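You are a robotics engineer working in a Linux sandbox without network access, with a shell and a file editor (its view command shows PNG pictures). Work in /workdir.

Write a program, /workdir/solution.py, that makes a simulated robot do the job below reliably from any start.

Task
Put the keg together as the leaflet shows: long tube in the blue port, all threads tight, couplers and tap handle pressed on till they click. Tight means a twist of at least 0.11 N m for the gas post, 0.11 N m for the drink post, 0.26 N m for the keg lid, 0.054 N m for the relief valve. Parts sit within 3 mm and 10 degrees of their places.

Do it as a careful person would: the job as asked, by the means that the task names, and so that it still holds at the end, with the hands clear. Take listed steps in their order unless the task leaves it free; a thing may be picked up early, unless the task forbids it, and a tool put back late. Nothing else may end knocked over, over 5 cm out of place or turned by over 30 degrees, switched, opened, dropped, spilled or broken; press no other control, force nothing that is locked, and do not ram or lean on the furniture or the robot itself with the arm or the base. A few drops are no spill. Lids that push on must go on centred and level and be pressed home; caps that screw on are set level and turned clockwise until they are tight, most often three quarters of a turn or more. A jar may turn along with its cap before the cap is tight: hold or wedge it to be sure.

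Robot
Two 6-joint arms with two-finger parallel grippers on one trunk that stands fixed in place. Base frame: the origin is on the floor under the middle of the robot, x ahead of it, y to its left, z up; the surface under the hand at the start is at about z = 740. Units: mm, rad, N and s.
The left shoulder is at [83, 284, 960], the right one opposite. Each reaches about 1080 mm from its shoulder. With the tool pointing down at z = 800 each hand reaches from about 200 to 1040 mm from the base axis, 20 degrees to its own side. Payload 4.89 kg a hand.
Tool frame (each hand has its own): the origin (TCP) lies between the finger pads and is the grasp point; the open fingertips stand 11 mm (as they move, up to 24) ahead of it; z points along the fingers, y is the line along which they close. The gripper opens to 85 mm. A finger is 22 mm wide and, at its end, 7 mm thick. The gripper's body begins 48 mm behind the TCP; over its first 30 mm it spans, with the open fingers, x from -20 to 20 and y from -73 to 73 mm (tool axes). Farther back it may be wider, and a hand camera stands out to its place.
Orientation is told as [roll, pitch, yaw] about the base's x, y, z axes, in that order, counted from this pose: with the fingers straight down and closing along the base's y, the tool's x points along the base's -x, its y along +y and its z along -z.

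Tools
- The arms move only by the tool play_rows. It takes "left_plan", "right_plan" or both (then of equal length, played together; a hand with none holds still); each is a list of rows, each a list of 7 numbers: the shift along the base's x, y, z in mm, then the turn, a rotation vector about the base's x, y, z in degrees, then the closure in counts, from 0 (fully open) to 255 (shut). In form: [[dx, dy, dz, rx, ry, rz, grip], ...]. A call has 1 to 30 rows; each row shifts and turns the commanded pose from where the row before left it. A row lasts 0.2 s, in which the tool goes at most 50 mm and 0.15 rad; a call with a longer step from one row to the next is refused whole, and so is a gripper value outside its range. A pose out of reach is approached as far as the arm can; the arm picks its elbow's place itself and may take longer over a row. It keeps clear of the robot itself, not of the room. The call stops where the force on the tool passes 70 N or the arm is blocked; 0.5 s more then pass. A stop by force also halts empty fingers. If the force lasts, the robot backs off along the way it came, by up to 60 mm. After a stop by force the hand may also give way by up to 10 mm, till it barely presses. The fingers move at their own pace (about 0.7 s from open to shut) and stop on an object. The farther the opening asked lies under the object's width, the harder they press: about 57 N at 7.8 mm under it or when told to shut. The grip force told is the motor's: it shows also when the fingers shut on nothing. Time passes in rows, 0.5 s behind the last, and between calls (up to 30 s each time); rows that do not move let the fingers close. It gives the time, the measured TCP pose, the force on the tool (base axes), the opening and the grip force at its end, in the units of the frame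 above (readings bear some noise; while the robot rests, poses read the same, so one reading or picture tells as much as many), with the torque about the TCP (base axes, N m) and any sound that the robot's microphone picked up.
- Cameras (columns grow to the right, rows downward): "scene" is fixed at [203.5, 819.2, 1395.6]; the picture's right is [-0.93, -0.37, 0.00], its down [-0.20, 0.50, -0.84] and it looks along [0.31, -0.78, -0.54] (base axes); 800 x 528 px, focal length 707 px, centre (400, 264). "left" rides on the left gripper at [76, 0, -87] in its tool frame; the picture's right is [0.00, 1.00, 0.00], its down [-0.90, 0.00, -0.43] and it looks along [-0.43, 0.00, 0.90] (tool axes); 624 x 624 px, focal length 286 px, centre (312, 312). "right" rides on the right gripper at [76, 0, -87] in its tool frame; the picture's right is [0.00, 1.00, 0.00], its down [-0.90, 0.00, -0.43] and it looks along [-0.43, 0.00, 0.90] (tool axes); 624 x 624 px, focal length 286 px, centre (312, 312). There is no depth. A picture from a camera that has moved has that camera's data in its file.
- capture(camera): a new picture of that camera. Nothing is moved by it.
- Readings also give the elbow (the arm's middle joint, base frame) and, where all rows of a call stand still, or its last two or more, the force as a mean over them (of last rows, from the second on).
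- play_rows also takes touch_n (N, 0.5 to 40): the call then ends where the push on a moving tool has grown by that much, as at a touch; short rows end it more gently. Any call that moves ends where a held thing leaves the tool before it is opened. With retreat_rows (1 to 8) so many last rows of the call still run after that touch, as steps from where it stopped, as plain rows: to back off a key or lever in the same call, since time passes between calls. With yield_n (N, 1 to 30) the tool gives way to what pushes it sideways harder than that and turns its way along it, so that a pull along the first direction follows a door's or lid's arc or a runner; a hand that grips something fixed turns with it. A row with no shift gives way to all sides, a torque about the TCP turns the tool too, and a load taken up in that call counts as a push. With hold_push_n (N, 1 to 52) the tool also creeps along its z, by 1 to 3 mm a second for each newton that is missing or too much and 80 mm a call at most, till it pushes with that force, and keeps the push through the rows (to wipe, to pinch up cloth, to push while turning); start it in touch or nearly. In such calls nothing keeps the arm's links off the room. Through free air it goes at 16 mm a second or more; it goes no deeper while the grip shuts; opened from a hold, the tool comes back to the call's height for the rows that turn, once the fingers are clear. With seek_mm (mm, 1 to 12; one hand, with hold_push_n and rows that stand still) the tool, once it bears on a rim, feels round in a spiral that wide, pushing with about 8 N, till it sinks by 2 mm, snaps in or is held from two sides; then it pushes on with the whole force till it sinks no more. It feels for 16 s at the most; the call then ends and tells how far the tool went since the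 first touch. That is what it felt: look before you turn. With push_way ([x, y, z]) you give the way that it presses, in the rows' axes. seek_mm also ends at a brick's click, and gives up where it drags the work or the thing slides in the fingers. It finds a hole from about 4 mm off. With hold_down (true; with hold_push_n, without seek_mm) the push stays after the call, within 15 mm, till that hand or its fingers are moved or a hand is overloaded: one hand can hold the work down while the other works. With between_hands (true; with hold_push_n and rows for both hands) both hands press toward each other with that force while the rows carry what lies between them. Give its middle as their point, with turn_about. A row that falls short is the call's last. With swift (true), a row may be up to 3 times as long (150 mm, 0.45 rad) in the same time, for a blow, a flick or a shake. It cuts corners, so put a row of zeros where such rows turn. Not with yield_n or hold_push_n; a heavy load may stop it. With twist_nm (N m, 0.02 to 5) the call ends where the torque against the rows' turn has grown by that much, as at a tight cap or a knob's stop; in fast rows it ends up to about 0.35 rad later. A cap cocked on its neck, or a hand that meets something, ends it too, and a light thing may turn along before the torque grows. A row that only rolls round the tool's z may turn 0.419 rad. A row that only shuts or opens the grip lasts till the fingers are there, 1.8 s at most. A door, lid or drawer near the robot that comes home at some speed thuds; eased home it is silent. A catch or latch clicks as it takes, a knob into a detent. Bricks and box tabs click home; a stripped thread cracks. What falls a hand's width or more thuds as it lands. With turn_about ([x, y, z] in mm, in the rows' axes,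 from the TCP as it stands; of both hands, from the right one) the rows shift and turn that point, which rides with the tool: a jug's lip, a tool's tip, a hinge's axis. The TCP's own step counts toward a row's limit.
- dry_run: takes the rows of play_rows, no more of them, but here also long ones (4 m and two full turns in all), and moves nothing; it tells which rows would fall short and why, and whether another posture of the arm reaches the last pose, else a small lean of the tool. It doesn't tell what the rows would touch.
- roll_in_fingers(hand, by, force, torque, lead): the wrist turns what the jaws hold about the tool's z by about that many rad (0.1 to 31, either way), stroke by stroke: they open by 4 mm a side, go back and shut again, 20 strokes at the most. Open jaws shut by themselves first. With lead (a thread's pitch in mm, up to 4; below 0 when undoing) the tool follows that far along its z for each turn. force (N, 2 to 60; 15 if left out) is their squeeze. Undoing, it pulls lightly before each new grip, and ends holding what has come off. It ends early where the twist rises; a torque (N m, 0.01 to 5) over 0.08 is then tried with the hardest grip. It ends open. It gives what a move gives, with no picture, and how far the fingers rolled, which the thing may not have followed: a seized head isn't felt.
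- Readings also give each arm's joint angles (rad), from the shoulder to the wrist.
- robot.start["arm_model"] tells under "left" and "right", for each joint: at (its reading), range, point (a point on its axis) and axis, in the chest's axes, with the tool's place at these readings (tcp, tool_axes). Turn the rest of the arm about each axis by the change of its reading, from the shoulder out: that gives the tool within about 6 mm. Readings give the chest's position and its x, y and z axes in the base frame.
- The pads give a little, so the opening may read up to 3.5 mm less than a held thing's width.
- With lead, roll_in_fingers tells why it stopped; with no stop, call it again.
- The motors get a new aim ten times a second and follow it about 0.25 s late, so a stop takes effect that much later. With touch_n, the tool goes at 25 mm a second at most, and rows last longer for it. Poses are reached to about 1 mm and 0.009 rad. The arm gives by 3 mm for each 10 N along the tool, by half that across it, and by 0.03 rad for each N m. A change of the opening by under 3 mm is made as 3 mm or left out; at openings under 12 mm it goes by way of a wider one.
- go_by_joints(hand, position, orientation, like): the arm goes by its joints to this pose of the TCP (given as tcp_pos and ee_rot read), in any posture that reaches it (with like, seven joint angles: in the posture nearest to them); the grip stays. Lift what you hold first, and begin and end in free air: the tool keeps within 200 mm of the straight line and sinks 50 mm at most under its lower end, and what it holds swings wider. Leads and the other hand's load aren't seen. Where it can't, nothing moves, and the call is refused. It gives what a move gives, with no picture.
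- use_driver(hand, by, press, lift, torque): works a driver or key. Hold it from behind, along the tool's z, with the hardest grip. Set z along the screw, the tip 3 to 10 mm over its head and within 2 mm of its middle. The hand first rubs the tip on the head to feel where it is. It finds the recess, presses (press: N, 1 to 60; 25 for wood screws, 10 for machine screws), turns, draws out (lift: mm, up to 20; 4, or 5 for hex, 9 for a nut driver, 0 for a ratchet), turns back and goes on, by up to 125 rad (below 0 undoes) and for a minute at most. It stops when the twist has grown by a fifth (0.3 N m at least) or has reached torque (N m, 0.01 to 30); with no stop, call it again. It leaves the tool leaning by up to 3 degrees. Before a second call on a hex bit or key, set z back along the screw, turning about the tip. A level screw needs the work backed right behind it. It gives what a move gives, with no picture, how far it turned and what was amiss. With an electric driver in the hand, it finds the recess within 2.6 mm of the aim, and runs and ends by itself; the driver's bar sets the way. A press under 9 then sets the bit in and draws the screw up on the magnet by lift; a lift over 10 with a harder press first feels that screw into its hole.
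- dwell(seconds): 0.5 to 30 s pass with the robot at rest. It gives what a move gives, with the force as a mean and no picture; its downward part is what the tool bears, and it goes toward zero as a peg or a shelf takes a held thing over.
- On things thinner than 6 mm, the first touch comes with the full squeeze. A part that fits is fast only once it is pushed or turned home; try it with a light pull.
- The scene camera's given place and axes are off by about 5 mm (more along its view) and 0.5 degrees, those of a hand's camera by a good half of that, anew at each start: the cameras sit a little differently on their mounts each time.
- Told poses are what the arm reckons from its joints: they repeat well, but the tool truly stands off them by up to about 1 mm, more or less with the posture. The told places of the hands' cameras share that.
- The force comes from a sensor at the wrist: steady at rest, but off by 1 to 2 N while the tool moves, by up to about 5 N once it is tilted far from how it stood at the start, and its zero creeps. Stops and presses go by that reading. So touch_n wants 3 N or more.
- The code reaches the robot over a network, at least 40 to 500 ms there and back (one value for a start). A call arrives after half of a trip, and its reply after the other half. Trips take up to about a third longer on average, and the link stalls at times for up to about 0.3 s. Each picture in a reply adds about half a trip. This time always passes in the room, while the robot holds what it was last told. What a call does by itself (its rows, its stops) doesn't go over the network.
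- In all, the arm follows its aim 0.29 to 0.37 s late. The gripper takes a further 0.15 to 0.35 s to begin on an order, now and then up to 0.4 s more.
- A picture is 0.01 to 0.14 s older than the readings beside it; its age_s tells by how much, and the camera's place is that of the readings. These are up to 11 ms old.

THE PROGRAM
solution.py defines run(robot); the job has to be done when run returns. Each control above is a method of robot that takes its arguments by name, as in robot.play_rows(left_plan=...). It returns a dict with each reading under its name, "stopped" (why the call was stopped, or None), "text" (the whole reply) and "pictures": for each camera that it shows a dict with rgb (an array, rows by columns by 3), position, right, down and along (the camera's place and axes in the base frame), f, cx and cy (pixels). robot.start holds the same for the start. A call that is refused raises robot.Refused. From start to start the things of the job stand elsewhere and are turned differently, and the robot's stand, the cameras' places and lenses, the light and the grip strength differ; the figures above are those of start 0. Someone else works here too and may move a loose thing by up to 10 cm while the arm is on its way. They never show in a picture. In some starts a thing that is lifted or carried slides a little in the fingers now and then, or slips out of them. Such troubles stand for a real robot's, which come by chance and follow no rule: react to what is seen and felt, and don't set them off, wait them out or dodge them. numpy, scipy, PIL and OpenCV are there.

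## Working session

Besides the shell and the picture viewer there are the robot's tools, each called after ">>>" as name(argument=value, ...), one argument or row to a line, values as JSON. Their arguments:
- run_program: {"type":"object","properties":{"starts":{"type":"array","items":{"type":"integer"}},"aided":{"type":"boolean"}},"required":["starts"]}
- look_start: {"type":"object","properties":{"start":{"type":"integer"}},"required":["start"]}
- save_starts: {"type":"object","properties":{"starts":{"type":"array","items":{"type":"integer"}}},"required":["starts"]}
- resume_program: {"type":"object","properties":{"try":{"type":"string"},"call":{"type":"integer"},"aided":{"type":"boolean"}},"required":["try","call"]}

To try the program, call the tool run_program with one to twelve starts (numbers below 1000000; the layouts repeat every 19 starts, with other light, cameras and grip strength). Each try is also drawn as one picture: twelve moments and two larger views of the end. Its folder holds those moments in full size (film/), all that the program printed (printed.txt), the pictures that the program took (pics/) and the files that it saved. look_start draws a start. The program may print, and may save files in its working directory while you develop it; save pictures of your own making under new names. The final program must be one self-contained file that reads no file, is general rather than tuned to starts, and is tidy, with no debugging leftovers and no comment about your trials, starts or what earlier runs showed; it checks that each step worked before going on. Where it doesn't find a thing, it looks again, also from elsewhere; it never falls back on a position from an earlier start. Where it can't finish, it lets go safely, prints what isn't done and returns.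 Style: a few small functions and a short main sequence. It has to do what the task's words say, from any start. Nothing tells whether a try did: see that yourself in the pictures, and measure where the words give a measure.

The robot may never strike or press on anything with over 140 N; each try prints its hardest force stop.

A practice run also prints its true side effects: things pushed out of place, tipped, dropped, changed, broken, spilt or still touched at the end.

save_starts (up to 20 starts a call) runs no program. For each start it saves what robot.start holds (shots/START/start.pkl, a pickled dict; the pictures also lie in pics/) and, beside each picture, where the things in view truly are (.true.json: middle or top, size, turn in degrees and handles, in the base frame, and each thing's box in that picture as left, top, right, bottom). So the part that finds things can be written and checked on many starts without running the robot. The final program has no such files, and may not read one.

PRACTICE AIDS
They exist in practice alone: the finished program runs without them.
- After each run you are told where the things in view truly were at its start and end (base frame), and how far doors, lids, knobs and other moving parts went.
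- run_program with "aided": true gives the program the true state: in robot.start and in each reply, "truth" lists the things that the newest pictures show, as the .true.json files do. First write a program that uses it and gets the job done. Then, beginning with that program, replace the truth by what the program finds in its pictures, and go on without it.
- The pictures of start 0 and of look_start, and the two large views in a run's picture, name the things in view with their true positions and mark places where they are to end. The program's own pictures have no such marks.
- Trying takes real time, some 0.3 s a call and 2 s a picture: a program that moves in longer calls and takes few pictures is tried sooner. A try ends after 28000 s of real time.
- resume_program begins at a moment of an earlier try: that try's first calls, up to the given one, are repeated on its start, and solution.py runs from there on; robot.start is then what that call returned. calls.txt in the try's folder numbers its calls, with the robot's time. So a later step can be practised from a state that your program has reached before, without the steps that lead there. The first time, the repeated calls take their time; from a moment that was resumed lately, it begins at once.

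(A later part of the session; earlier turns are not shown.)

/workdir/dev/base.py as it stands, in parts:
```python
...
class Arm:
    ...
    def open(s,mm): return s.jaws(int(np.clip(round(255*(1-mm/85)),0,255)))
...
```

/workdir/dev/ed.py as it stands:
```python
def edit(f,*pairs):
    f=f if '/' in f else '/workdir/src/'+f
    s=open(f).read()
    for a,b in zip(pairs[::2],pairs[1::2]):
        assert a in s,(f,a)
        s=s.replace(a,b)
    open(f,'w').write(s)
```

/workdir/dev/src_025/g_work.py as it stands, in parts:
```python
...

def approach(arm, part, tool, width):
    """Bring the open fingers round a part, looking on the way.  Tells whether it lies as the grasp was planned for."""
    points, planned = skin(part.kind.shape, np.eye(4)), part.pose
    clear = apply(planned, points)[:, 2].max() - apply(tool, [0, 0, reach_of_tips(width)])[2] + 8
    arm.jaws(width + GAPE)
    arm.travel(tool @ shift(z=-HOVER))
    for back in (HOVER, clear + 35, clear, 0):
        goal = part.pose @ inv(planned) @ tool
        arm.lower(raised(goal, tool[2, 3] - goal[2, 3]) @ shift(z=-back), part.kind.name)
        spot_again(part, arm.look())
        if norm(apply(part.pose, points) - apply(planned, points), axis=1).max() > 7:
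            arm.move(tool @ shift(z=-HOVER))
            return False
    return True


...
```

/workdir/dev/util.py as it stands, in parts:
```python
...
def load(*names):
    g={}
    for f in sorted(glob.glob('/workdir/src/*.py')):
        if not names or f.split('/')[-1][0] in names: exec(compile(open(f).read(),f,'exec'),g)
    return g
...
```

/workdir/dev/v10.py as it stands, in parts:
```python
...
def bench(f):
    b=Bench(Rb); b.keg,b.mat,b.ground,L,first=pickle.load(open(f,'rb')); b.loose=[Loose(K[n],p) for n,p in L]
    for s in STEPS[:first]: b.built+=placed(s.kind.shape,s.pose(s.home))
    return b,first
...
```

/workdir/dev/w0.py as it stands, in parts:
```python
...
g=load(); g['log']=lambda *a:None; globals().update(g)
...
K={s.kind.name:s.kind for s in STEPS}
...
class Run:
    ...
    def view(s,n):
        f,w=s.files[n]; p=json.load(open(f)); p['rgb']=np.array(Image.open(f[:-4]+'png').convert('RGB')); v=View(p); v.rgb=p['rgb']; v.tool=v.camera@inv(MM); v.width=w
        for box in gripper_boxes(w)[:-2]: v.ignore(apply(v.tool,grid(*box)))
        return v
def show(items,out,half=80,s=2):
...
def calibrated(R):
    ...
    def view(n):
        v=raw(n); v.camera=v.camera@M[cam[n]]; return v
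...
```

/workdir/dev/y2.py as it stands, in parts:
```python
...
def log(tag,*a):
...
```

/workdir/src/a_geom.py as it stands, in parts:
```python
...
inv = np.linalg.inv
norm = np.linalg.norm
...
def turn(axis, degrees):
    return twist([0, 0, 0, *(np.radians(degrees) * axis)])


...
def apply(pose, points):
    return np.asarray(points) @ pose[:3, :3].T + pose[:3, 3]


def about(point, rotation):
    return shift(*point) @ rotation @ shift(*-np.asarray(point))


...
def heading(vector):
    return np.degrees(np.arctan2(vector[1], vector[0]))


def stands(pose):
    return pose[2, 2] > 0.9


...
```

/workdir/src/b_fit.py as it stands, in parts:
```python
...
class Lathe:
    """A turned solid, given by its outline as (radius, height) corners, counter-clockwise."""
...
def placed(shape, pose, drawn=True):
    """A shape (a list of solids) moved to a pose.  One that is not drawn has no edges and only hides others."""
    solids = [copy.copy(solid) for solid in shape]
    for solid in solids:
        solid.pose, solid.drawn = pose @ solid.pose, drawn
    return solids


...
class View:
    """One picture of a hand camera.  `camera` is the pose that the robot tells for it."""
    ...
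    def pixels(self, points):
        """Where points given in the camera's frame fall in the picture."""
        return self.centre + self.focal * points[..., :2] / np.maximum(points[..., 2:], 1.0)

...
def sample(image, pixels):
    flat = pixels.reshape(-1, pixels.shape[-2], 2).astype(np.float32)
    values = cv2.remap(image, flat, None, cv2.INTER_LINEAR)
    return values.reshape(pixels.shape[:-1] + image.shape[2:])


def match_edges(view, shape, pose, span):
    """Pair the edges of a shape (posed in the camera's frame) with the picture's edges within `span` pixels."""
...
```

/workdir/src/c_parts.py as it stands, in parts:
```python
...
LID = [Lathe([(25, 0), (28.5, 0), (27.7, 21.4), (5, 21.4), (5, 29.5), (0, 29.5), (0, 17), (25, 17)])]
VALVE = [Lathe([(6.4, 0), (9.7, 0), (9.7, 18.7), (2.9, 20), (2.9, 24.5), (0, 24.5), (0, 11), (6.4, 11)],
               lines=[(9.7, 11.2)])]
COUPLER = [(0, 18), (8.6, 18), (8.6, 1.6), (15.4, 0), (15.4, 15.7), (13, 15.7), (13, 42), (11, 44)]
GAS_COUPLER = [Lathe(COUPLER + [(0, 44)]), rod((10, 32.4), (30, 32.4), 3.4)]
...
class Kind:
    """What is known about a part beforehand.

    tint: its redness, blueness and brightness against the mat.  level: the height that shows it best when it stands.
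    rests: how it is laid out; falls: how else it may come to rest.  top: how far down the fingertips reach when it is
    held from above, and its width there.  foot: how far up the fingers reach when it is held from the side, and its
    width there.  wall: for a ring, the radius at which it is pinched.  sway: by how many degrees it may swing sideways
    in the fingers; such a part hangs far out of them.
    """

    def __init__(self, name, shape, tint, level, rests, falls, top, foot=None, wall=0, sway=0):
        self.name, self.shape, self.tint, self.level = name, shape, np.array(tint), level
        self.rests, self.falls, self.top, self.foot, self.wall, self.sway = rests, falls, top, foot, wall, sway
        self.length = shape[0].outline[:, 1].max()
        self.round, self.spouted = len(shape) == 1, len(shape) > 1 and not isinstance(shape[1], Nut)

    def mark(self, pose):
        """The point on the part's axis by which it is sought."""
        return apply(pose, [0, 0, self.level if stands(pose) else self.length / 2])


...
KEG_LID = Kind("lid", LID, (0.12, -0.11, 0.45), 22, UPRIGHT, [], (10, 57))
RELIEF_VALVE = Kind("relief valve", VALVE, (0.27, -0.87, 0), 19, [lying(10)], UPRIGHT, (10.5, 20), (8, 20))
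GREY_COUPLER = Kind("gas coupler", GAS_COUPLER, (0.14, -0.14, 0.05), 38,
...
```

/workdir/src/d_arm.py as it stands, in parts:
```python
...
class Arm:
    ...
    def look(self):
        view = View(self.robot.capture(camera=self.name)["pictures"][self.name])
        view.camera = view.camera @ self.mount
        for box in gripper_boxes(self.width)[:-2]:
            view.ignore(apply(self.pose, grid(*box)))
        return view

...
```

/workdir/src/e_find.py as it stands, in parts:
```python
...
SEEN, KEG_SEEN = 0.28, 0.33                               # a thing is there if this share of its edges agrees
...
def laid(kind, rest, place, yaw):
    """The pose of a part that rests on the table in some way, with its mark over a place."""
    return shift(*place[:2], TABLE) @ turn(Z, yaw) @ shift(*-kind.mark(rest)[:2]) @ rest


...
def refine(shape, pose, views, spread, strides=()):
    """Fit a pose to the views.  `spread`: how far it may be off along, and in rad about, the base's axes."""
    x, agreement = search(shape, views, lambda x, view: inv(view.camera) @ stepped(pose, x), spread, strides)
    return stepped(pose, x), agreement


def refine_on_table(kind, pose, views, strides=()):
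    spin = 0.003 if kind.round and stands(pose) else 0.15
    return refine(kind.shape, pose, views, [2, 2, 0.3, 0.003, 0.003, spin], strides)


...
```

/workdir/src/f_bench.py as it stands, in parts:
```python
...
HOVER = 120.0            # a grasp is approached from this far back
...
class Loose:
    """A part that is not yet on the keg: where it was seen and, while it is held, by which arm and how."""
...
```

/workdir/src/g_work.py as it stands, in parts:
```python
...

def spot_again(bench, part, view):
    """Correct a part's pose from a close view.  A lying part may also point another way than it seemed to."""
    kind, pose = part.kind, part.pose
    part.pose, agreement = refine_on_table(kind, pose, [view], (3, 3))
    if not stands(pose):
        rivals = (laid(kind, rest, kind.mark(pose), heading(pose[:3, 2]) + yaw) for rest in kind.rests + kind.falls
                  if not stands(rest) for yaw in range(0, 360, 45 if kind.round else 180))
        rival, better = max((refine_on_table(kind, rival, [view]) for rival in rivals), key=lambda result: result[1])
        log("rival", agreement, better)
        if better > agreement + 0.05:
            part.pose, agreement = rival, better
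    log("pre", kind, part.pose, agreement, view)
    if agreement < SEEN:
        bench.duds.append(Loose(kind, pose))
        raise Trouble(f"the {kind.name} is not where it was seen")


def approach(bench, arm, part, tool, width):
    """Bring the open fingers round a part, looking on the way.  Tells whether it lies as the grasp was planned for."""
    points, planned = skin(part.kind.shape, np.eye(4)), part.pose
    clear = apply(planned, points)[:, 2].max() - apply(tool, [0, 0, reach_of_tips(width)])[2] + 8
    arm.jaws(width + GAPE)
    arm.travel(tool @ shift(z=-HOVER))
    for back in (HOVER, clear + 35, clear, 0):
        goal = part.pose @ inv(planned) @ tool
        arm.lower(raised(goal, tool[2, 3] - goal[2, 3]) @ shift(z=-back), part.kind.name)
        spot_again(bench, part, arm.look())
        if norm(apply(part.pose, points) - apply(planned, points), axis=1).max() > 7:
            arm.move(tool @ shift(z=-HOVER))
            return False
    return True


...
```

```bash
cd /workdir; cat > /tmp/t.py <<'E'
from w0 import *
D=pickle.load(open('/tmp/valves.pkl','rb'))
def V(d):
    v=View.__new__(View); v.__dict__=d; return v
kind=K['relief valve']
items=[(V(d),kind.shape,p) for run,n,d,p in D]
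sel=[0,2,4,5,7,10,12,20,22,25,27,30,32,35,37,40,42,57,60,63,66,70,74,77]
show([items[i] for i in sel if i<len(items)],'/workdir/view/m.jpg',half=55,s=3)
print([(D[i][0],D[i][1]) for i in sel if i<len(D)])
E
dev/py /tmp/t.py; grep -h 'valve' runs/028_start15/log.txt | grep -v found | cut -c1-150 | head -50
```

```text
[('021_start0', 667), ('021_start0', 682), ('021_start0', 686), ('021_start6', 797), ('021_start6', 813), ('025_start40', 575), ('025_start40', 590), ('025_start41', 648), ('025_start41', 663), ('026_start39', 943), ('026_start39', 956), ('026_start4', 766), ('026_start4', 785), ('026_start5', 615), ('026_start5', 626), ('026_start55', 615), ('026_start55', 634), ('028_start15', 1528), ('028_start15', 1543), ('028_start15', 1676), ('028_start15', 1696), ('028_start15', 2047), ('028_start15', 2073), ('028_start15', 2096)]
#1521 t2700 choice relief valve grasps right 0.0 20 [-0.  0.]
#1528 t2711 pre relief valve 0.30 [-2.13 -2.71 -0.01]
#1530 t2715 pre relief valve 0.42 [-1.89 -1.99 -0.01]
#1534 t2720 choice relief valve grasps right 0.0 20 [-0.  0.]
#1541 t2731 pre relief valve 0.50 [-1.46 -2.   -0.01]
#1543 t2734 pre relief valve 0.50 [-1.4  -1.65 -0.06]
#1545 t2737 pre relief valve 0.55 [-1.31 -1.95 -0.13]
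#1547 t2739 pre relief valve 0.54 [-1.18 -2.06 -0.22]
#1548 t2741 grasp relief valve right w 19.9 gf 21.3 lean 0
DROP relief valve 127 [ 482. -206.] T [554.0, -88.0, 750.0] z[-2. 22.] tilt 90 yaw -136.0
#1668 t2932 choice relief valve pinches right 112.859 26.015 [-15.75 -10.  ]
#1676 t2974 pre relief valve 0.33 [-2.05  1.42 -0.01]
#1678 t2977 pre relief valve 0.38 [-2.16  0.49 -0.03]
#1680 t2980 pre relief valve 0.40 [-3.71  2.18 -0.12]
#1689 t2993 choice relief valve pinches right 78.0 27.491 [-16.   0.]
#1696 t3005 pre relief valve 0.49 [-4.36  1.63 -0.13]
#1698 t3009 pre relief valve 0.49 [-4.03  2.31 -0.15]
#1700 t3011 pre relief valve 0.48 [-3.77  2.07 -0.24]
#1701 t3014 trouble the fingers met something at the relief valve
#1816 t3193 trouble there is no room for a hand at the relief valve
#1929 t3402 trouble there is no room for a hand at the relief valve
#2038 t3603 choice relief valve pinches right 82.0 26.059 [-24.   0.]
#2045 t3642 pre relief valve 0.35 [-2.92 -2.47 -0.1 ]
#2047 t3646 pre relief valve 0.54 [-3.89  1.77 -0.03]
#2060 t3660 choice relief valve pinches right 110.313 27.447 [-15.75 -10.  ]
#2067 t3672 pre relief valve 0.44 [-4.58  1.3  -0.05]
#2069 t3676 pre relief valve 0.44 [-4.23  1.23 -0.11]
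#2071 t3679 pre relief valve 0.43 [-3.88  2.06 -0.18]
#2073 t3681 pre relief valve 0.46 [-3.81  2.09 -0.31]
#2074 t3683 grasp relief valve right w 25.5 gf 46.5 lean 19
#2085 t3704 choice relief valve grasps right 0.0 20 [-0.  0.]
#2092 t3714 pre relief valve 0.47 [-4.94  1.35 -0.3 ]
#2094 t3718 pre relief valve 0.57 [-4.94  1.65 -0.31]
#2096 t3721 pre relief valve 0.58 [-4.83  1.44 -0.39]
#2098 t3723 pre relief valve 0.57 [-4.61  1.61 -0.42]
#2099 t3725 grasp relief valve right w 19.9 gf 20.7 lean 0
#2108 t3738 held relief valve [-0.87 -0.82  0.44 -0.12 -0.    0.  ] 0.59 [-1.71  1.65  1.86] tilt 44.9 T [430.0, 199.0, 1064.0] z[308. 340.] tilt 45 y
#2117 t3748 offer relief valve [-3.07  0.16  0.62  0.13 -0.5   0.5 ] 0.47 [1.47 1.51 1.22]
#2120 t3753 grasp relief valve left w 19.9 gf 22.1 lean 45
#2131 t3770 held relief valve [-0.42 -0.52  0.54 -0.84  0.    0.  ] 0.44 [ 1.09  0.63 -0.24] tilt 0.9 T [572.0, 11.0, 930.0] z[178. 203.] tilt 1 yaw -
#2141 t3784 held relief valve [-0.46 -0.16 -0.    0.05 -0.   -0.  ] 0.44 [0.78 0.8  0.37] tilt 0.2 T [569.0, 11.0, 931.0] z[179. 204.] tilt 0 yaw -176
#2143 t3788 down relief valve [-0.06 -0.04 -0.21]
#2150 t3796 inspect relief valve [-0.19  0.2  -1.42  0.    0.27  0.  ] 0.53 T [-0.5  0.8] z[160. 185.] tilt 0 yaw -176.0
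#2163 t3894 twist relief valve 1 [0.11]
#2178 t3909 inspect relief valve [ 0.05  0.03 -0.31  0.25  0.4   0.  ] 0.54 T [-0.5  0.7] z[155. 180.] tilt 0 yaw -174.0
```

View /workdir/view/m.jpg

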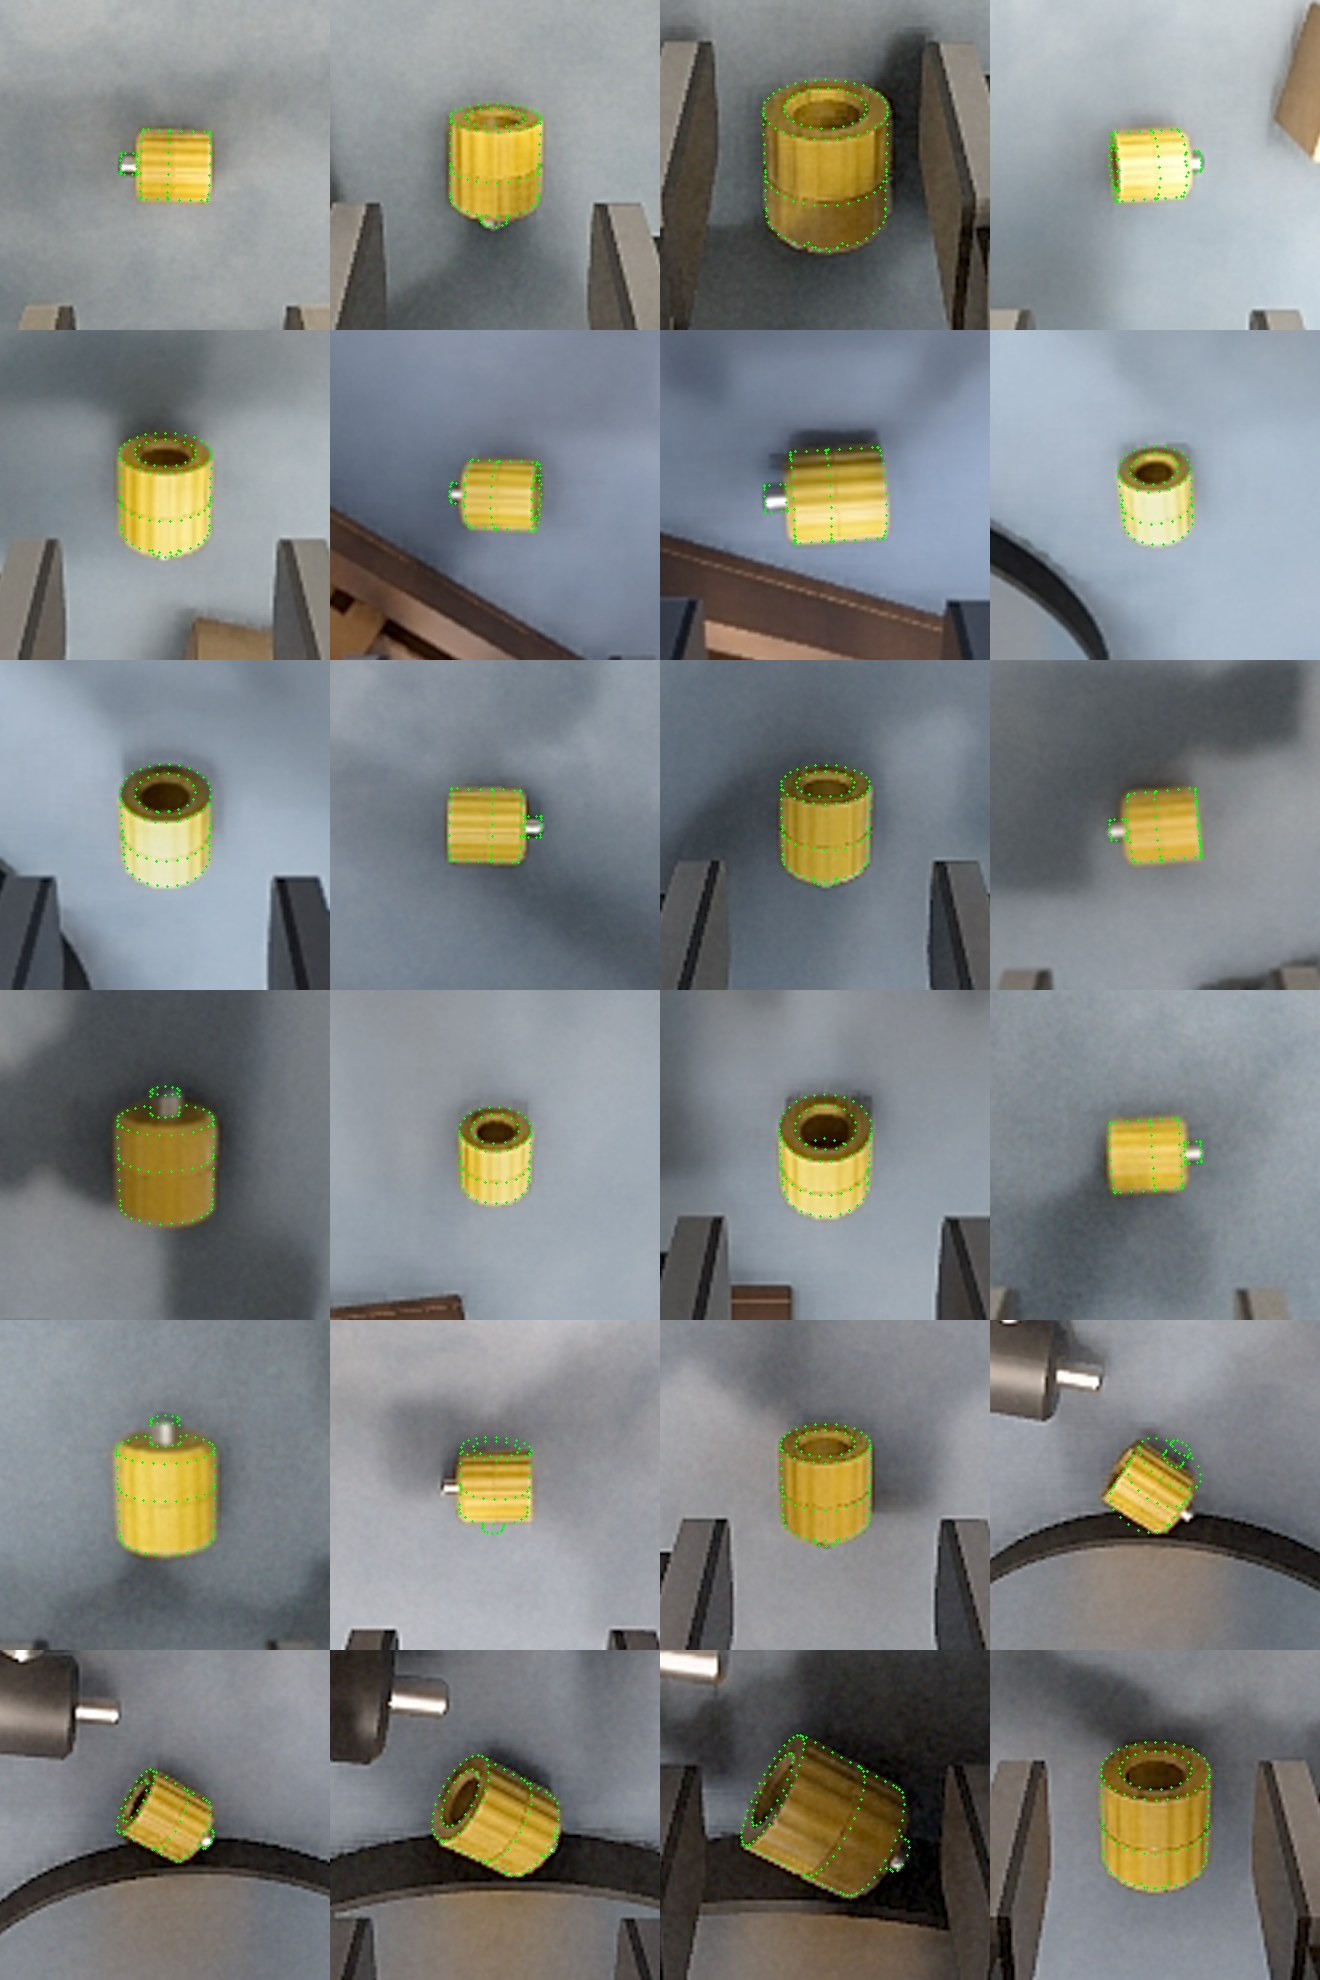

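```bash
cd /workdir; cat > /tmp/t.py <<'E'
from w0 import *
D=pickle.load(open('/tmp/valves.pkl','rb'))
def V(d):
    v=View.__new__(View); v.__dict__=d; return v
kind=K['relief valve']
def model(r,lines,top=24.5,sh=18.7): return [Lathe([(6.4, 0), (9.7, 0), (9.7, sh), (r, 20), (r, top), (0, top), (0, 11), (6.4, 11)],lines=lines)]
out={}
for name,shape in dict(old=model(2.9,[(9.7,11.2)]),thin=model(2.2,[(9.7,11.2)]),bare=model(2.2,[]),b2=model(2.2,[],24.8,19.3)).items():
    kind.shape=shape; A=[]
    for run,n,d,p in D:
        if stands(p): A.append([0,0,0,0]); continue
        v=V(d); c=apply(p,[0,0,9.7]); row=[]
        for yaw in (0,90,180,270):
            row.append(refine_on_table(kind,about(c,turn(Z,yaw))@p,[v],(3,3))[1])
        A.append(row)
    out[name]=np.array(A)
for i,(run,n,d,p) in enumerate(D):
    if i%3==0 or out['thin'][i].argmax() or out['bare'][i].argmax(): print(run,n,*[out[k][i] for k in out])
for k,A in out.items():
    S=np.sort(A,1); print(k,'best',S[:,-1].mean(),'margin',np.percentile(S[:,-1]-S[:,-2],[5,10,25,50]))
E
dev/py /tmp/t.py
```

```text
021_start0 667 [0.39 0.33 0.36 0.33] [0.41 0.33 0.36 0.32] [0.48 0.32 0.43 0.32] [0.53 0.32 0.49 0.28]
021_start0 684 [0.48 0.35 0.41 0.29] [0.47 0.34 0.4  0.3 ] [0.51 0.38 0.44 0.3 ] [0.56 0.37 0.46 0.29]
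021_start6 811 [0.44 0.33 0.42 0.37] [0.45 0.33 0.42 0.36] [0.48 0.35 0.46 0.38] [0.5  0.36 0.5  0.37]
021_start6 817 [0.52 0.27 0.4  0.27] [0.52 0.28 0.42 0.28] [0.53 0.3  0.46 0.3 ] [0.55 0.26 0.48 0.27]
025_start40 590 [0.37 0.29 0.33 0.26] [0.36 0.29 0.33 0.23] [0.42 0.28 0.35 0.26] [0.45 0.3  0.38 0.27]
025_start40 592 [0.06 0.06 0.06 0.05] [0.05 0.06 0.06 0.05] [0.05 0.06 0.07 0.06] [0.09 0.07 0.07 0.06]
025_start40 715 [0.41 0.27 0.41 0.29] [0.4  0.25 0.43 0.29] [0.44 0.24 0.45 0.29] [0.5  0.24 0.47 0.28]
025_start40 727 [0.42 0.36 0.35 0.34] [0.42 0.36 0.36 0.34] [0.43 0.36 0.38 0.38] [0.44 0.37 0.4  0.38]
025_start40 740 [0.46 0.28 0.41 0.27] [0.42 0.28 0.43 0.28] [0.47 0.3  0.47 0.31] [0.45 0.28 0.45 0.29]
025_start40 742 [0.42 0.29 0.39 0.27] [0.37 0.29 0.38 0.26] [0.4  0.3  0.41 0.3 ] [0.42 0.27 0.41 0.28]
025_start41 661 [0.48 0.28 0.44 0.34] [0.47 0.28 0.46 0.34] [0.51 0.31 0.49 0.36] [0.56 0.31 0.5  0.34]
025_start41 667 [0.53 0.23 0.46 0.3 ] [0.53 0.23 0.46 0.3 ] [0.56 0.27 0.52 0.33] [0.57 0.26 0.53 0.34]
026_start39 956 [0.52 0.3  0.44 0.34] [0.52 0.3  0.45 0.35] [0.56 0.35 0.49 0.37] [0.59 0.36 0.5  0.39]
026_start4 766 [0.44 0.27 0.33 0.25] [0.45 0.27 0.32 0.26] [0.5  0.28 0.37 0.26] [0.53 0.27 0.42 0.22]
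026_start4 787 [0.34 0.26 0.29 0.28] [0.34 0.26 0.3  0.28] [0.36 0.3  0.32 0.31] [0.35 0.34 0.37 0.34]
026_start4 789 [0.31 0.28 0.3  0.26] [0.31 0.29 0.29 0.27] [0.33 0.34 0.31 0.32] [0.32 0.31 0.31 0.3 ]
026_start5 624 [0.56 0.38 0.51 0.33] [0.56 0.38 0.48 0.32] [0.6  0.41 0.52 0.35] [0.61 0.41 0.52 0.36]
026_start5 630 [0.51 0.25 0.46 0.26] [0.51 0.24 0.47 0.25] [0.52 0.26 0.51 0.3 ] [0.53 0.27 0.52 0.25]
026_start55 632 [0.39 0.36 0.3  0.37] [0.37 0.35 0.3  0.37] [0.38 0.38 0.31 0.4 ] [0.37 0.39 0.36 0.39]
026_start55 634 [0.37 0.3  0.28 0.3 ] [0.38 0.3  0.29 0.3 ] [0.4  0.35 0.3  0.32] [0.39 0.37 0.37 0.35]
026_start55 638 [0.33 0.32 0.32 0.31] [0.33 0.29 0.32 0.31] [0.36 0.33 0.39 0.32] [0.33 0.34 0.33 0.36]
026_start55 650 [0.36 0.23 0.35 0.28] [0.36 0.23 0.35 0.29] [0.43 0.26 0.39 0.28] [0.49 0.25 0.46 0.29]
026_start55 667 [0.34 0.26 0.27 0.28] [0.34 0.27 0.27 0.28] [0.36 0.31 0.28 0.31] [0.35 0.32 0.35 0.31]
026_start55 669 [0.3  0.29 0.3  0.32] [0.31 0.31 0.3  0.33] [0.33 0.38 0.33 0.38] [0.35 0.31 0.36 0.31]
028_start12 1708 [0.32 0.37 0.4  0.35] [0.33 0.39 0.4  0.35] [0.34 0.41 0.43 0.37] [0.31 0.39 0.39 0.36]
028_start12 1710 [0.24 0.4  0.28 0.41] [0.24 0.4  0.29 0.42] [0.27 0.44 0.28 0.45] [0.23 0.43 0.27 0.41]
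028_start12 1946 [0.31 0.3  0.33 0.26] [0.31 0.31 0.33 0.25] [0.31 0.36 0.34 0.3 ] [0.26 0.38 0.28 0.35]
028_start12 1948 [0.31 0.36 0.33 0.32] [0.31 0.35 0.33 0.33] [0.33 0.41 0.36 0.4 ] [0.29 0.41 0.31 0.42]
028_start12 1950 [0.31 0.4  0.31 0.36] [0.31 0.4  0.31 0.36] [0.31 0.46 0.32 0.44] [0.3  0.45 0.31 0.44]
028_start12 1952 [0.23 0.35 0.23 0.42] [0.24 0.24 0.23 0.42] [0.23 0.44 0.23 0.48] [0.24 0.35 0.22 0.43]
028_start15 1528 [0.28 0.34 0.3  0.4 ] [0.29 0.33 0.29 0.39] [0.3  0.39 0.26 0.45] [0.29 0.44 0.27 0.49]
028_start15 1543 [0.5  0.31 0.43 0.34] [0.5  0.32 0.44 0.33] [0.54 0.35 0.48 0.34] [0.54 0.38 0.48 0.4 ]
028_start15 1676 [0.35 0.35 0.34 0.45] [0.34 0.36 0.34 0.48] [0.35 0.39 0.36 0.51] [0.33 0.41 0.35 0.53]
028_start15 1678 [0.39 0.37 0.36 0.41] [0.39 0.35 0.36 0.42] [0.41 0.41 0.38 0.47] [0.4  0.45 0.37 0.49]
028_start15 1696 [0.48 0.38 0.46 0.38] [0.5  0.36 0.46 0.44] [0.53 0.36 0.49 0.38] [0.56 0.37 0.54 0.39]
028_start15 2045 [0.41 0.36 0.43 0.4 ] [0.4  0.39 0.43 0.39] [0.39 0.43 0.39 0.42] [0.38 0.46 0.36 0.48]
028_start15 2069 [0.43 0.38 0.39 0.36] [0.43 0.35 0.41 0.36] [0.47 0.39 0.44 0.36] [0.51 0.37 0.46 0.37]
028_start15 2092 [0.47 0.34 0.45 0.32] [0.48 0.37 0.46 0.32] [0.51 0.36 0.5  0.37] [0.52 0.36 0.51 0.36]
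028_start15 2098 [0.56 0.27 0.45 0.27] [0.56 0.27 0.47 0.28] [0.59 0.3  0.53 0.31] [0.57 0.27 0.51 0.27]
old best 0.4392433809751006 margin [0.01 0.01 0.02 0.05]
thin best 0.43991246843191506 margin [0.   0.01 0.02 0.06]
bare best 0.4771576113897591 margin [0.01 0.01 0.02 0.05]
b2 best 0.4921819210915513 margin [0.   0.01 0.02 0.05]
```

```bash
cd /workdir; cat > /tmp/t.py <<'E'
from w0 import *
D=pickle.load(open('/tmp/valves.pkl','rb'))
def V(d):
    v=View.__new__(View); v.__dict__=d; return v
kind=K['relief valve']
r=2.2
kind.shape=[Lathe([(6.4, 0), (9.7, 0), (9.7, 19.3), (r, 20), (r, 24.8), (0, 24.8), (0, 11), (6.4, 11)])]
stem=Lathe([(0,20),(r,20),(r,24.8),(0,24.8)]); stem.circles=[(r,24.8)]
bore=Lathe([(0,12),(1,12),(1,13),(0,13)]); bore.circles=[(5.4,1)]; bore.flanks=[]
hide=placed(kind.shape,np.eye(4),False)
def agree(shape,pose,v):
    try: m=match_edges(v,shape,inv(v.camera)@pose,1.5)
    except Exception: return 0,0
    return (m[3]*np.exp(-.5*(m[4]/1.0)**2)).sum(),len(m[3])
def probe(v,pose,p):
    return sample(v.image,v.pixels(apply(inv(v.camera)@pose,p))[None])[0]
out=[]; items=[]
for run,n,d,p in D:
    if stands(p): continue
    v=V(d); c=apply(p,[0,0,9.7]); rows=[]
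    for yaw in (0,90,180,270):
        q,a=refine_on_table(kind,about(c,turn(Z,yaw))@p,[v],(3,3))
        s,b=agree([stem]+hide,q,v),agree([bore]+hide,q,v)
        rows.append((a,(s[0]+b[0])/(s[1]+b[1]+4),s[1],b[1],q))
    A=np.array([r[:4] for r in rows]); tot=A[:,0]+A[:,1]/2
    print(run,n,'d%d'%norm(v.camera[:3,3]-c),A[:,0],A[:,1],A[:,2].astype(int),A[:,3].astype(int),tot.argmax(),'%.2f'%np.diff(np.sort(tot))[-1])
E
dev/py /tmp/t.py
```

```text
021_start0 667 d241 [0.53 0.32 0.49 0.28] [0.42 0.1  0.14 0.16] [12  9 12 16] [0 9 0 0] 0 0.18
021_start0 680 d245 [0.52 0.42 0.49 0.36] [0.35 0.25 0.16 0.43] [ 9 10 16 16] [8 6 0 0] 0 0.11
021_start0 682 d187 [0.53 0.33 0.51 0.28] [0.46 0.3  0.11 0.15] [ 9  9 16 16] [14  7  0  0] 0 0.20
021_start0 684 d157 [0.56 0.37 0.46 0.29] [0.55 0.34 0.13 0.11] [ 6 11 18 18] [21  6  0  0] 0 0.30
021_start0 686 d140 [0.6  0.29 0.52 0.26] [0.53 0.26 0.22 0.1 ] [ 5  5 18 18] [24  4  0  0] 0 0.24
021_start6 797 d243 [0.5  0.26 0.41 0.29] [0.46 0.18 0.14 0.07] [ 9 16 16  9] [ 7  0  0 10] 0 0.26
021_start6 811 d238 [0.5  0.36 0.5  0.37] [0.38 0.02 0.1  0.13] [ 9 11 16 12] [11  0  0  0] 0 0.14
021_start6 813 d185 [0.59 0.33 0.5  0.33] [0.58 0.05 0.09 0.04] [ 5 11 16 11] [17  0  0  0] 0 0.34
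021_start6 815 d155 [0.56 0.28 0.48 0.3 ] [0.58 0.06 0.25 0.06] [ 0 13 18 13] [23  0  0  0] 0 0.24
021_start6 817 d134 [0.55 0.26 0.48 0.27] [0.58 0.11 0.28 0.27] [ 0 13 18 14] [30  0  0  0] 0 0.22
025_start40 575 d244 [0.49 0.28 0.41 0.27] [0.38 0.1  0.13 0.04] [ 9  9 16 16] [ 7 10  0  0] 0 0.21
025_start40 588 d242 [0.51 0.32 0.49 0.3 ] [0.43 0.26 0.06 0.3 ] [16  0 12 16] [ 0 16  0  0] 0 0.20
025_start40 590 d181 [0.45 0.3  0.38 0.27] [0.42 0.16 0.1  0.19] [18  0 14 16] [ 0 22  0  0] 0 0.23
025_start40 592 d151 [0.09 0.07 0.07 0.06] [0.05 0.06 0.07 0.03] [13  0 13 18] [ 0 26  0  0] 0 0.01
025_start40 715 d243 [0.5  0.24 0.47 0.28] [0.06 0.15 0.4  0.06] [11 16 16  9] [ 0  0  0 10] 2 0.15
025_start40 727 d241 [0.44 0.37 0.4  0.38] [0.34 0.09 0.25 0.08] [16 11  9 11] [ 0  0 11  0] 0 0.09
025_start40 738 d231 [0.49 0.33 0.46 0.35] [0.32 0.03 0.2  0.08] [16 11  9 11] [ 0  0 11  0] 0 0.09
025_start40 740 d175 [0.45 0.28 0.45 0.29] [0.27 0.03 0.33 0.04] [18 13  5 13] [ 0  0 19  0] 2 0.03
025_start40 742 d143 [0.42 0.27 0.41 0.28] [0.31 0.06 0.19 0.14] [18 13  0 13] [ 0  0 23  0] 0 0.07
025_start40 744 d122 [0.38 0.28 0.33 0.29] [0.28 0.03 0.17 0.21] [20  5  0 16] [ 0  0 33  0] 0 0.11
025_start41 648 d237 [0.61 0.29 0.53 0.39] [0.56 0.13 0.4  0.02] [ 0 13 16 12] [16  0  0  0] 0 0.16
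025_start41 661 d246 [0.56 0.31 0.5  0.34] [0.43 0.17 0.31 0.04] [ 0 16 16 11] [14  0  0  0] 0 0.12
025_start41 663 d189 [0.65 0.25 0.55 0.31] [0.59 0.03 0.28 0.02] [ 0 13 16 12] [21  0  0  0] 0 0.25
025_start41 665 d159 [0.63 0.29 0.57 0.35] [0.6  0.03 0.29 0.04] [ 0 14 18 12] [25  0  0  0] 0 0.21
025_start41 667 d142 [0.57 0.26 0.53 0.34] [0.58 0.03 0.19 0.02] [ 0 14 18  3] [28  0  0  0] 0 0.23
026_start39 943 d237 [0.51 0.29 0.5  0.3 ] [0.4  0.08 0.14 0.09] [12 16 12  9] [0 0 0 9] 0 0.14
026_start39 954 d245 [0.52 0.42 0.49 0.46] [0.49 0.16 0.1  0.12] [ 9 12 16 12] [11  0  0  0] 0 0.23
026_start39 956 d192 [0.59 0.36 0.5  0.39] [0.54 0.1  0.12 0.06] [ 6 11 16 11] [17  0  0  0] 0 0.31
026_start39 958 d162 [0.61 0.31 0.53 0.33] [0.51 0.09 0.33 0.1 ] [ 0 13 18 13] [21  0  0  0] 0 0.17
026_start39 960 d141 [0.55 0.29 0.48 0.32] [0.59 0.17 0.26 0.16] [ 0 14 18  6] [28  0  0  0] 0 0.23
026_start4 766 d239 [0.53 0.27 0.42 0.22] [0.39 0.12 0.03 0.1 ] [12  9 16 16] [ 0 10  0  0] 0 0.30
026_start4 783 d231 [0.42 0.41 0.36 0.43] [0.32 0.18 0.15 0.18] [16 12  9 12] [0 0 9 0] 0 0.06
026_start4 785 d176 [0.4  0.39 0.36 0.37] [0.33 0.13 0.19 0.09] [18 14  9 14] [ 0  0 15  0] 0 0.11
026_start4 787 d143 [0.35 0.34 0.37 0.34] [0.26 0.09 0.23 0.09] [18 13  7 13] [ 0  0 19  0] 2 0.01
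026_start4 789 d120 [0.32 0.31 0.31 0.3 ] [0.18 0.14 0.2  0.21] [20  6  0 16] [ 0  0 28  0] 2 0.00
026_start5 615 d241 [0.65 0.29 0.55 0.28] [0.6  0.07 0.35 0.05] [ 0 12 16 16] [16  0  0  0] 0 0.23
026_start5 624 d244 [0.61 0.41 0.52 0.36] [0.61 0.02 0.3  0.04] [ 0 12 16 12] [16  0  0  0] 0 0.25
026_start5 626 d188 [0.63 0.33 0.55 0.29] [0.59 0.08 0.39 0.05] [ 0 12 16 12] [21  0  0  0] 0 0.18
026_start5 628 d157 [0.61 0.28 0.55 0.27] [0.53 0.05 0.29 0.05] [ 0  4 18 13] [25  0  0  0] 0 0.17
026_start5 630 d140 [0.53 0.27 0.52 0.25] [0.48 0.01 0.15 0.05] [ 0  3 18 13] [29  0  0  0] 0 0.17
026_start55 615 d238 [0.5  0.25 0.48 0.26] [0.39 0.15 0.26 0.2 ] [13 16 12  9] [ 0  0  0 11] 0 0.09
026_start55 632 d229 [0.37 0.39 0.36 0.39] [0.3  0.06 0.16 0.13] [16 12  9 12] [0 0 9 0] 0 0.06
026_start55 634 d173 [0.39 0.37 0.37 0.35] [0.28 0.06 0.19 0.08] [18 14  9 14] [ 0  0 14  0] 0 0.06
026_start55 636 d141 [0.35 0.31 0.35 0.3 ] [0.21 0.04 0.22 0.06] [18 13  9 13] [ 0  0 18  0] 2 0.00
026_start55 638 d117 [0.33 0.34 0.33 0.36] [0.22 0.29 0.08 0.25] [16 20  8  6] [ 0  0  0 28] 1 0.00
026_start55 650 d238 [0.49 0.25 0.46 0.29] [0.4  0.18 0.25 0.13] [13 16 12  9] [ 0  0  0 11] 0 0.10
026_start55 663 d229 [0.35 0.39 0.33 0.38] [0.29 0.09 0.16 0.13] [16 12  9 12] [0 0 9 0] 0 0.05
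026_start55 665 d173 [0.41 0.36 0.36 0.34] [0.36 0.1  0.14 0.12] [18 14  9 14] [ 0  0 13  0] 0 0.15
026_start55 667 d141 [0.35 0.32 0.35 0.31] [0.22 0.09 0.23 0.1 ] [18 13  7 13] [ 0  0 18  0] 2 0.01
026_start55 669 d117 [0.35 0.31 0.36 0.31] [0.17 0.17 0.24 0.19] [20  9  6 16] [ 0  0 29  0] 2 0.04
028_start12 1708 d235 [0.31 0.39 0.39 0.36] [0.1  0.39 0.04 0.21] [16 16 12  9] [0 0 0 6] 1 0.13
028_start12 1710 d174 [0.23 0.43 0.27 0.41] [0.05 0.27 0.09 0.13] [18 18 11 11] [ 0  0 10  7] 1 0.09
028_start12 1946 d231 [0.26 0.38 0.28 0.35] [0.04 0.39 0.03 0.07] [13 11 11 13] [0 0 0 0] 1 0.18
028_start12 1948 d172 [0.29 0.41 0.31 0.42] [0.07 0.27 0.06 0.12] [18 13 11 13] [0 0 0 0] 1 0.07
028_start12 1950 d140 [0.3  0.45 0.31 0.44] [0.06 0.27 0.06 0.12] [18 14 11 14] [ 0  0 11  0] 1 0.09
028_start12 1952 d120 [0.24 0.35 0.22 0.43] [0.04 0.24 0.04 0.06] [20 16 12  1] [ 0  0 16  0] 1 0.02
028_start15 1528 d241 [0.29 0.44 0.27 0.49] [0.11 0.06 0.05 0.31] [ 9 12 16 12] [11  0  0  0] 3 0.18
028_start15 1530 d189 [0.44 0.33 0.41 0.31] [0.4  0.24 0.08 0.17] [11  6 13 16] [ 0 17  0  0] 0 0.19
028_start15 1541 d241 [0.54 0.35 0.49 0.37] [0.4  0.09 0.06 0.04] [ 9 12 16 12] [11  0  0  0] 0 0.22
028_start15 1543 d189 [0.54 0.38 0.48 0.4 ] [0.48 0.1  0.15 0.06] [ 6 11 16 11] [17  0  0  0] 0 0.23
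028_start15 1545 d158 [0.58 0.36 0.48 0.37] [0.58 0.11 0.21 0.09] [ 0 13 18 13] [22  0  0  0] 0 0.29
028_start15 1547 d137 [0.52 0.31 0.45 0.32] [0.49 0.1  0.29 0.07] [ 0 14 18  6] [29  0  0  0] 0 0.17
028_start15 1676 d245 [0.33 0.41 0.35 0.53] [0.25 0.2  0.43 0.43] [16 16  5  9] [ 0  0 14  6] 3 0.18
028_start15 1678 d185 [0.4  0.45 0.37 0.49] [0.34 0.19 0.31 0.38] [16 16  0  9] [ 0  0 21 10] 3 0.11
028_start15 1680 d153 [0.55 0.34 0.47 0.29] [0.58 0.32 0.15 0.25] [10 18 18  0] [16  0  0 26] 0 0.30
028_start15 1696 d242 [0.56 0.37 0.54 0.39] [0.52 0.24 0.2  0.32] [ 9 16 16  6] [ 9  0  0 14] 0 0.17
028_start15 1698 d183 [0.56 0.35 0.46 0.4 ] [0.51 0.39 0.15 0.3 ] [ 9 16 16  0] [13  0  0 20] 0 0.26
028_start15 1700 d153 [0.55 0.31 0.46 0.29] [0.54 0.38 0.18 0.28] [ 9 18 18  0] [16  0  0 25] 0 0.28
028_start15 2045 d245 [0.38 0.46 0.36 0.48] [0.32 0.16 0.31 0.56] [16 16  0  9] [ 0  0 16 10] 3 0.22
028_start15 2047 d181 [0.59 0.31 0.5  0.29] [0.63 0.38 0.2  0.27] [ 6 16 16  0] [18  0  0 19] 0 0.31
028_start15 2067 d247 [0.51 0.32 0.43 0.37] [0.53 0.24 0.19 0.28] [11 16 16  0] [ 4  0  0 14] 0 0.25
028_start15 2069 d185 [0.51 0.37 0.46 0.37] [0.42 0.28 0.2  0.32] [ 9 16 16  0] [10  0  0 21] 0 0.16
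028_start15 2071 d153 [0.53 0.31 0.47 0.3 ] [0.52 0.26 0.13 0.24] [10 18 18  0] [13  0  0 26] 0 0.26
028_start15 2073 d140 [0.53 0.28 0.49 0.28] [0.45 0.25 0.07 0.25] [ 9 18 18  0] [16  0  0 28] 0 0.24
028_start15 2092 d242 [0.52 0.36 0.51 0.36] [0.47 0.05 0.14 0.07] [ 9 12 16 12] [11  0  0  0] 0 0.18
028_start15 2094 d189 [0.65 0.36 0.55 0.33] [0.62 0.07 0.24 0.05] [ 5 11 16 11] [17  0  0  0] 0 0.29
028_start15 2096 d159 [0.61 0.3  0.53 0.3 ] [0.64 0.1  0.32 0.05] [ 0 13 18 13] [23  0  0  0] 0 0.24
028_start15 2098 d138 [0.57 0.27 0.51 0.27] [0.6  0.07 0.29 0.09] [ 0  4 18 14] [29  0  0  0] 0 0.22
```

```bash
cd /workdir; cat > /tmp/e.py <<'E'
from ed import edit
edit('c_parts.py',
'''VALVE = [Lathe([(6.4, 0), (9.7, 0), (9.7, 18.7), (2.9, 20), (2.9, 24.5), (0, 24.5), (0, 11), (6.4, 11)],
               lines=[(9.7, 11.2)])]
''','''VALVE = [Lathe([(6.4, 0), (9.7, 0), (9.7, 19.3), (2.2, 20), (2.2, 24.8), (0, 24.8), (0, 11), (6.4, 11)])]
VALVE_ENDS = [Lathe([(0, 20), (2.2, 20), (2.2, 24.8), (0, 24.8)], lines=[(5.4, 1)]), *placed(VALVE, np.eye(4), drawn=False)]
''',
'''in the fingers; such a part hangs far out of them.
''','''in the fingers; such a part hangs far out of them.  telltale: the edges that show which way it points.
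''',
'foot=None, wall=0, sway=0):','foot=None, wall=0, sway=0, telltale=None):',
'''        self.length = shape[0].outline[:, 1].max()
''','''        self.telltale, self.length = telltale or shape, shape[0].outline[:, 1].max()
''',
'(10.5, 20), (8, 20))','(10.5, 20), (8, 20),\n                    telltale=VALVE_ENDS)')
edit('g_work.py',
'''    kind, pose = part.kind, part.pose
    part.pose, agreement = refine_on_table(kind, pose, [view], (3, 3))
    if not stands(pose):
        rivals = (laid(kind, rest, kind.mark(pose), heading(pose[:3, 2]) + yaw) for rest in kind.rests + kind.falls
                  if not stands(rest) for yaw in range(0, 360, 45 if kind.round else 180))
        rival, better = max((refine_on_table(kind, rival, [view]) for rival in rivals), key=lambda result: result[1])
        log("rival", agreement, better)
        if better > agreement + 0.05:
            part.pose, agreement = rival, better
    log("pre", kind, part.pose, agreement, view)
    if agreement < SEEN:
        bench.duds.append(Loose(kind, pose))
        raise''','''    kind, guesses = part.kind, [(loyalty, part.pose)]
    if not stands(part.pose):
        guesses += [(0, laid(kind, rest, kind.mark(part.pose), heading(part.pose[:3, 2]) + yaw))
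                    for rest in kind.rests + kind.falls if not stands(rest) for yaw in range(0, 360, 45 if kind.round else 180)]
    fits = []
    for bonus, guess in guesses:
        pose, agreement = refine_on_table(kind, guess, [view], (3, 3))
        fits.append((bonus + agreement + refine(kind.telltale, pose, [view], [1e-4] * 6)[1] / 2, agreement, pose))
    _, agreement, part.pose = max(fits, key=lambda result: result[0])
    log("pre", kind, part.pose, agreement, view, fits)
    if agreement < SEEN:
        raise''',
'def spot_again(bench, part, view):','def spot_again(part, view, loyalty):',
'''"""Correct a part's pose from a close view.  A lying part may also point another way than it seemed to."""''',
'''"""Correct a part's pose from a close view.

    A lying part is taken to point another way than it seemed to if that suits the view better by more than `loyalty`.
    """''',
'spot_again(bench, part, arm.look())','spot_again(part, arm.look(), 0.02 if back == HOVER else 0.1)',
'def approach(bench, arm,','def approach(arm,','approach(bench, arm,','approach(arm,')
E
dev/py /tmp/e.py; cat > /tmp/t.py <<'E'
from w0 import *
import sys
res={}
def lg(tag,kind,pose,a,view,fits): res['f']=fits
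g['log']=lg
for d in sorted(glob.glob('/workdir/runs/02[0-9]_*/fits.pkl'))[int(sys.argv[1])::2]:
    run=d.split('/')[-2]
    F=[f for f in pickle.load(open(d,'rb')) if f[1]=='table' and not stands(f[4])]
    if not F: continue
    try: R=calibrated(Run(run))
    except Exception as e: continue
    for f in F:
        v=R.view(f[0]); kind=K[f[2]]; dist=norm(v.camera[:3,3]-kind.mark(f[4]))
        if dist<205 and f[2]!='relief valve': continue
        part=Loose(kind,f[4]); t=time.time()
        try: spot_again(part,v,0)
        except Trouble: pass
        fits=res['f']; best=max(fits,key=lambda r:r[0])
        other=[r[0] for r in fits if r[2][:3,2]@best[2][:3,2]<.8 or (kind.spouted and r[2][:3,0]@best[2][:3,0]<.5)]
        print(f[2],run,f[0],'d%d'%dist,'agree %.2f'%best[1],'margin %.2f'%(best[0]-max(other)),'turned %d'%np.degrees(np.arccos(np.clip(best[2][:3,2]@f[4][:3,2],-1,1))),'%.1fs'%(time.time()-t),flush=True)
E
(dev/py /tmp/t.py 0 > /tmp/a0.txt & dev/py /tmp/t.py 1 > /tmp/a1.txt; wait); cat /tmp/a[01].txt | python3 -c "
import sys,re,collections,numpy as np
D=collections.defaultdict(list)
for l in sys.stdin:
    m=re.match(r'(.*) (0\S+) (\d+) d(\d+) agree (\S+) margin (\S+) turned (\d+) (\S+)s',l); k=m[1]+('' if int(m[4])>205 else ' near'); D[k].append((float(m[5]),float(m[6]),float(m[8])))
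    if float(m[6])<.05 or int(m[7])>20: print(l.strip())
for k,v in D.items(): v=np.array(v); print(k,len(v),np.percentile(v[:,0],[0,10,50]).round(2),np.percentile(v[:,1],[0,10,50]).round(2),v[:,2].mean().round(1))
"
```

```text
relief valve 021_start0 680 d246 agree 0.52 margin 0.04 turned 0 0.3s
tap coupler 025_start41 842 d223 agree 0.40 margin 0.04 turned 0 0.6s
relief valve 026_start39 943 d237 agree 0.51 margin 0.04 turned 0 0.3s
gas coupler 026_start39 1045 d225 agree 0.47 margin 0.03 turned 0 0.4s
tap handle 026_start5 1325 d228 agree 0.26 margin 0.04 turned 3 0.4s
gas post 028_start12 856 d235 agree 0.27 margin 0.01 turned 173 0.2s
relief valve 028_start12 1708 d235 agree 0.38 margin 0.12 turned 92 0.4s
relief valve 028_start12 1710 d174 agree 0.25 margin 0.05 turned 88 0.3s
relief valve 028_start12 1946 d231 agree 0.37 margin 0.03 turned 89 0.4s
relief valve 028_start12 1948 d172 agree 0.42 margin 0.04 turned 91 0.4s
relief valve 028_start12 1950 d139 agree 0.45 margin 0.01 turned 90 0.5s
relief valve 028_start12 1952 d119 agree 0.37 margin 0.02 turned 91 0.5s
poppet 028_start14 607 d244 agree 0.18 margin 0.03 turned 1 0.3s
relief valve 021_start6 811 d239 agree 0.50 margin 0.04 turned 0 0.3s
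relief valve 025_start40 592 d151 agree 0.18 margin 0.06 turned 32 0.4s
relief valve 025_start40 715 d243 agree 0.46 margin 0.15 turned 177 0.3s
relief valve 025_start40 740 d173 agree 0.45 margin 0.02 turned 179 0.4s
relief valve 026_start4 783 d231 agree 0.42 margin 0.02 turned 2 0.4s
relief valve 026_start4 787 d142 agree 0.37 margin 0.01 turned 179 0.5s
relief valve 026_start4 789 d119 agree 0.31 margin 0.01 turned 91 0.5s
relief valve 026_start55 632 d229 agree 0.38 margin 0.03 turned 91 0.4s
relief valve 026_start55 636 d140 agree 0.35 margin 0.04 turned 2 0.5s
relief valve 026_start55 638 d117 agree 0.33 margin 0.01 turned 87 0.6s
relief valve 026_start55 663 d228 agree 0.39 margin 0.01 turned 93 0.4s
relief valve 026_start55 667 d140 agree 0.34 margin 0.00 turned 178 0.5s
relief valve 026_start55 669 d116 agree 0.35 margin 0.01 turned 1 0.6s
poppet 028_start13 408 d234 agree 0.37 margin 0.02 turned 0 0.4s
long tube 028_start15 519 d251 agree 0.34 margin 0.01 turned 177 0.4s
relief valve 028_start15 1528 d242 agree 0.49 margin 0.10 turned 86 0.3s
relief valve 028_start15 1676 d243 agree 0.52 margin 0.10 turned 95 0.4s
relief valve 028_start15 1678 d184 agree 0.51 margin 0.10 turned 97 0.4s
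relief valve 028_start15 2045 d243 agree 0.47 margin 0.19 turned 95 0.4s
drink post 15 [0.39 0.41 0.46] [0.21 0.23 0.31] 0.2
gas post 17 [0.24 0.37 0.49] [0.01 0.17 0.32] 0.2
relief valve 30 [0.37 0.39 0.5 ] [0.01 0.03 0.12] 0.3
relief valve near 48 [0.18 0.35 0.53] [0.   0.01 0.18] 0.4
gas coupler 10 [0.39 0.43 0.48] [0.03 0.05 0.06] 0.4
tap coupler 9 [0.4  0.45 0.5 ] [0.04 0.06 0.09] 0.5
tap handle 15 [0.22 0.24 0.51] [0.04 0.05 0.26] 0.4
poppet 6 [0.18 0.24 0.38] [0.02 0.02 0.06] 0.4
long tube 5 [0.34 0.38 0.46] [0.01 0.05 0.16] 0.4
```

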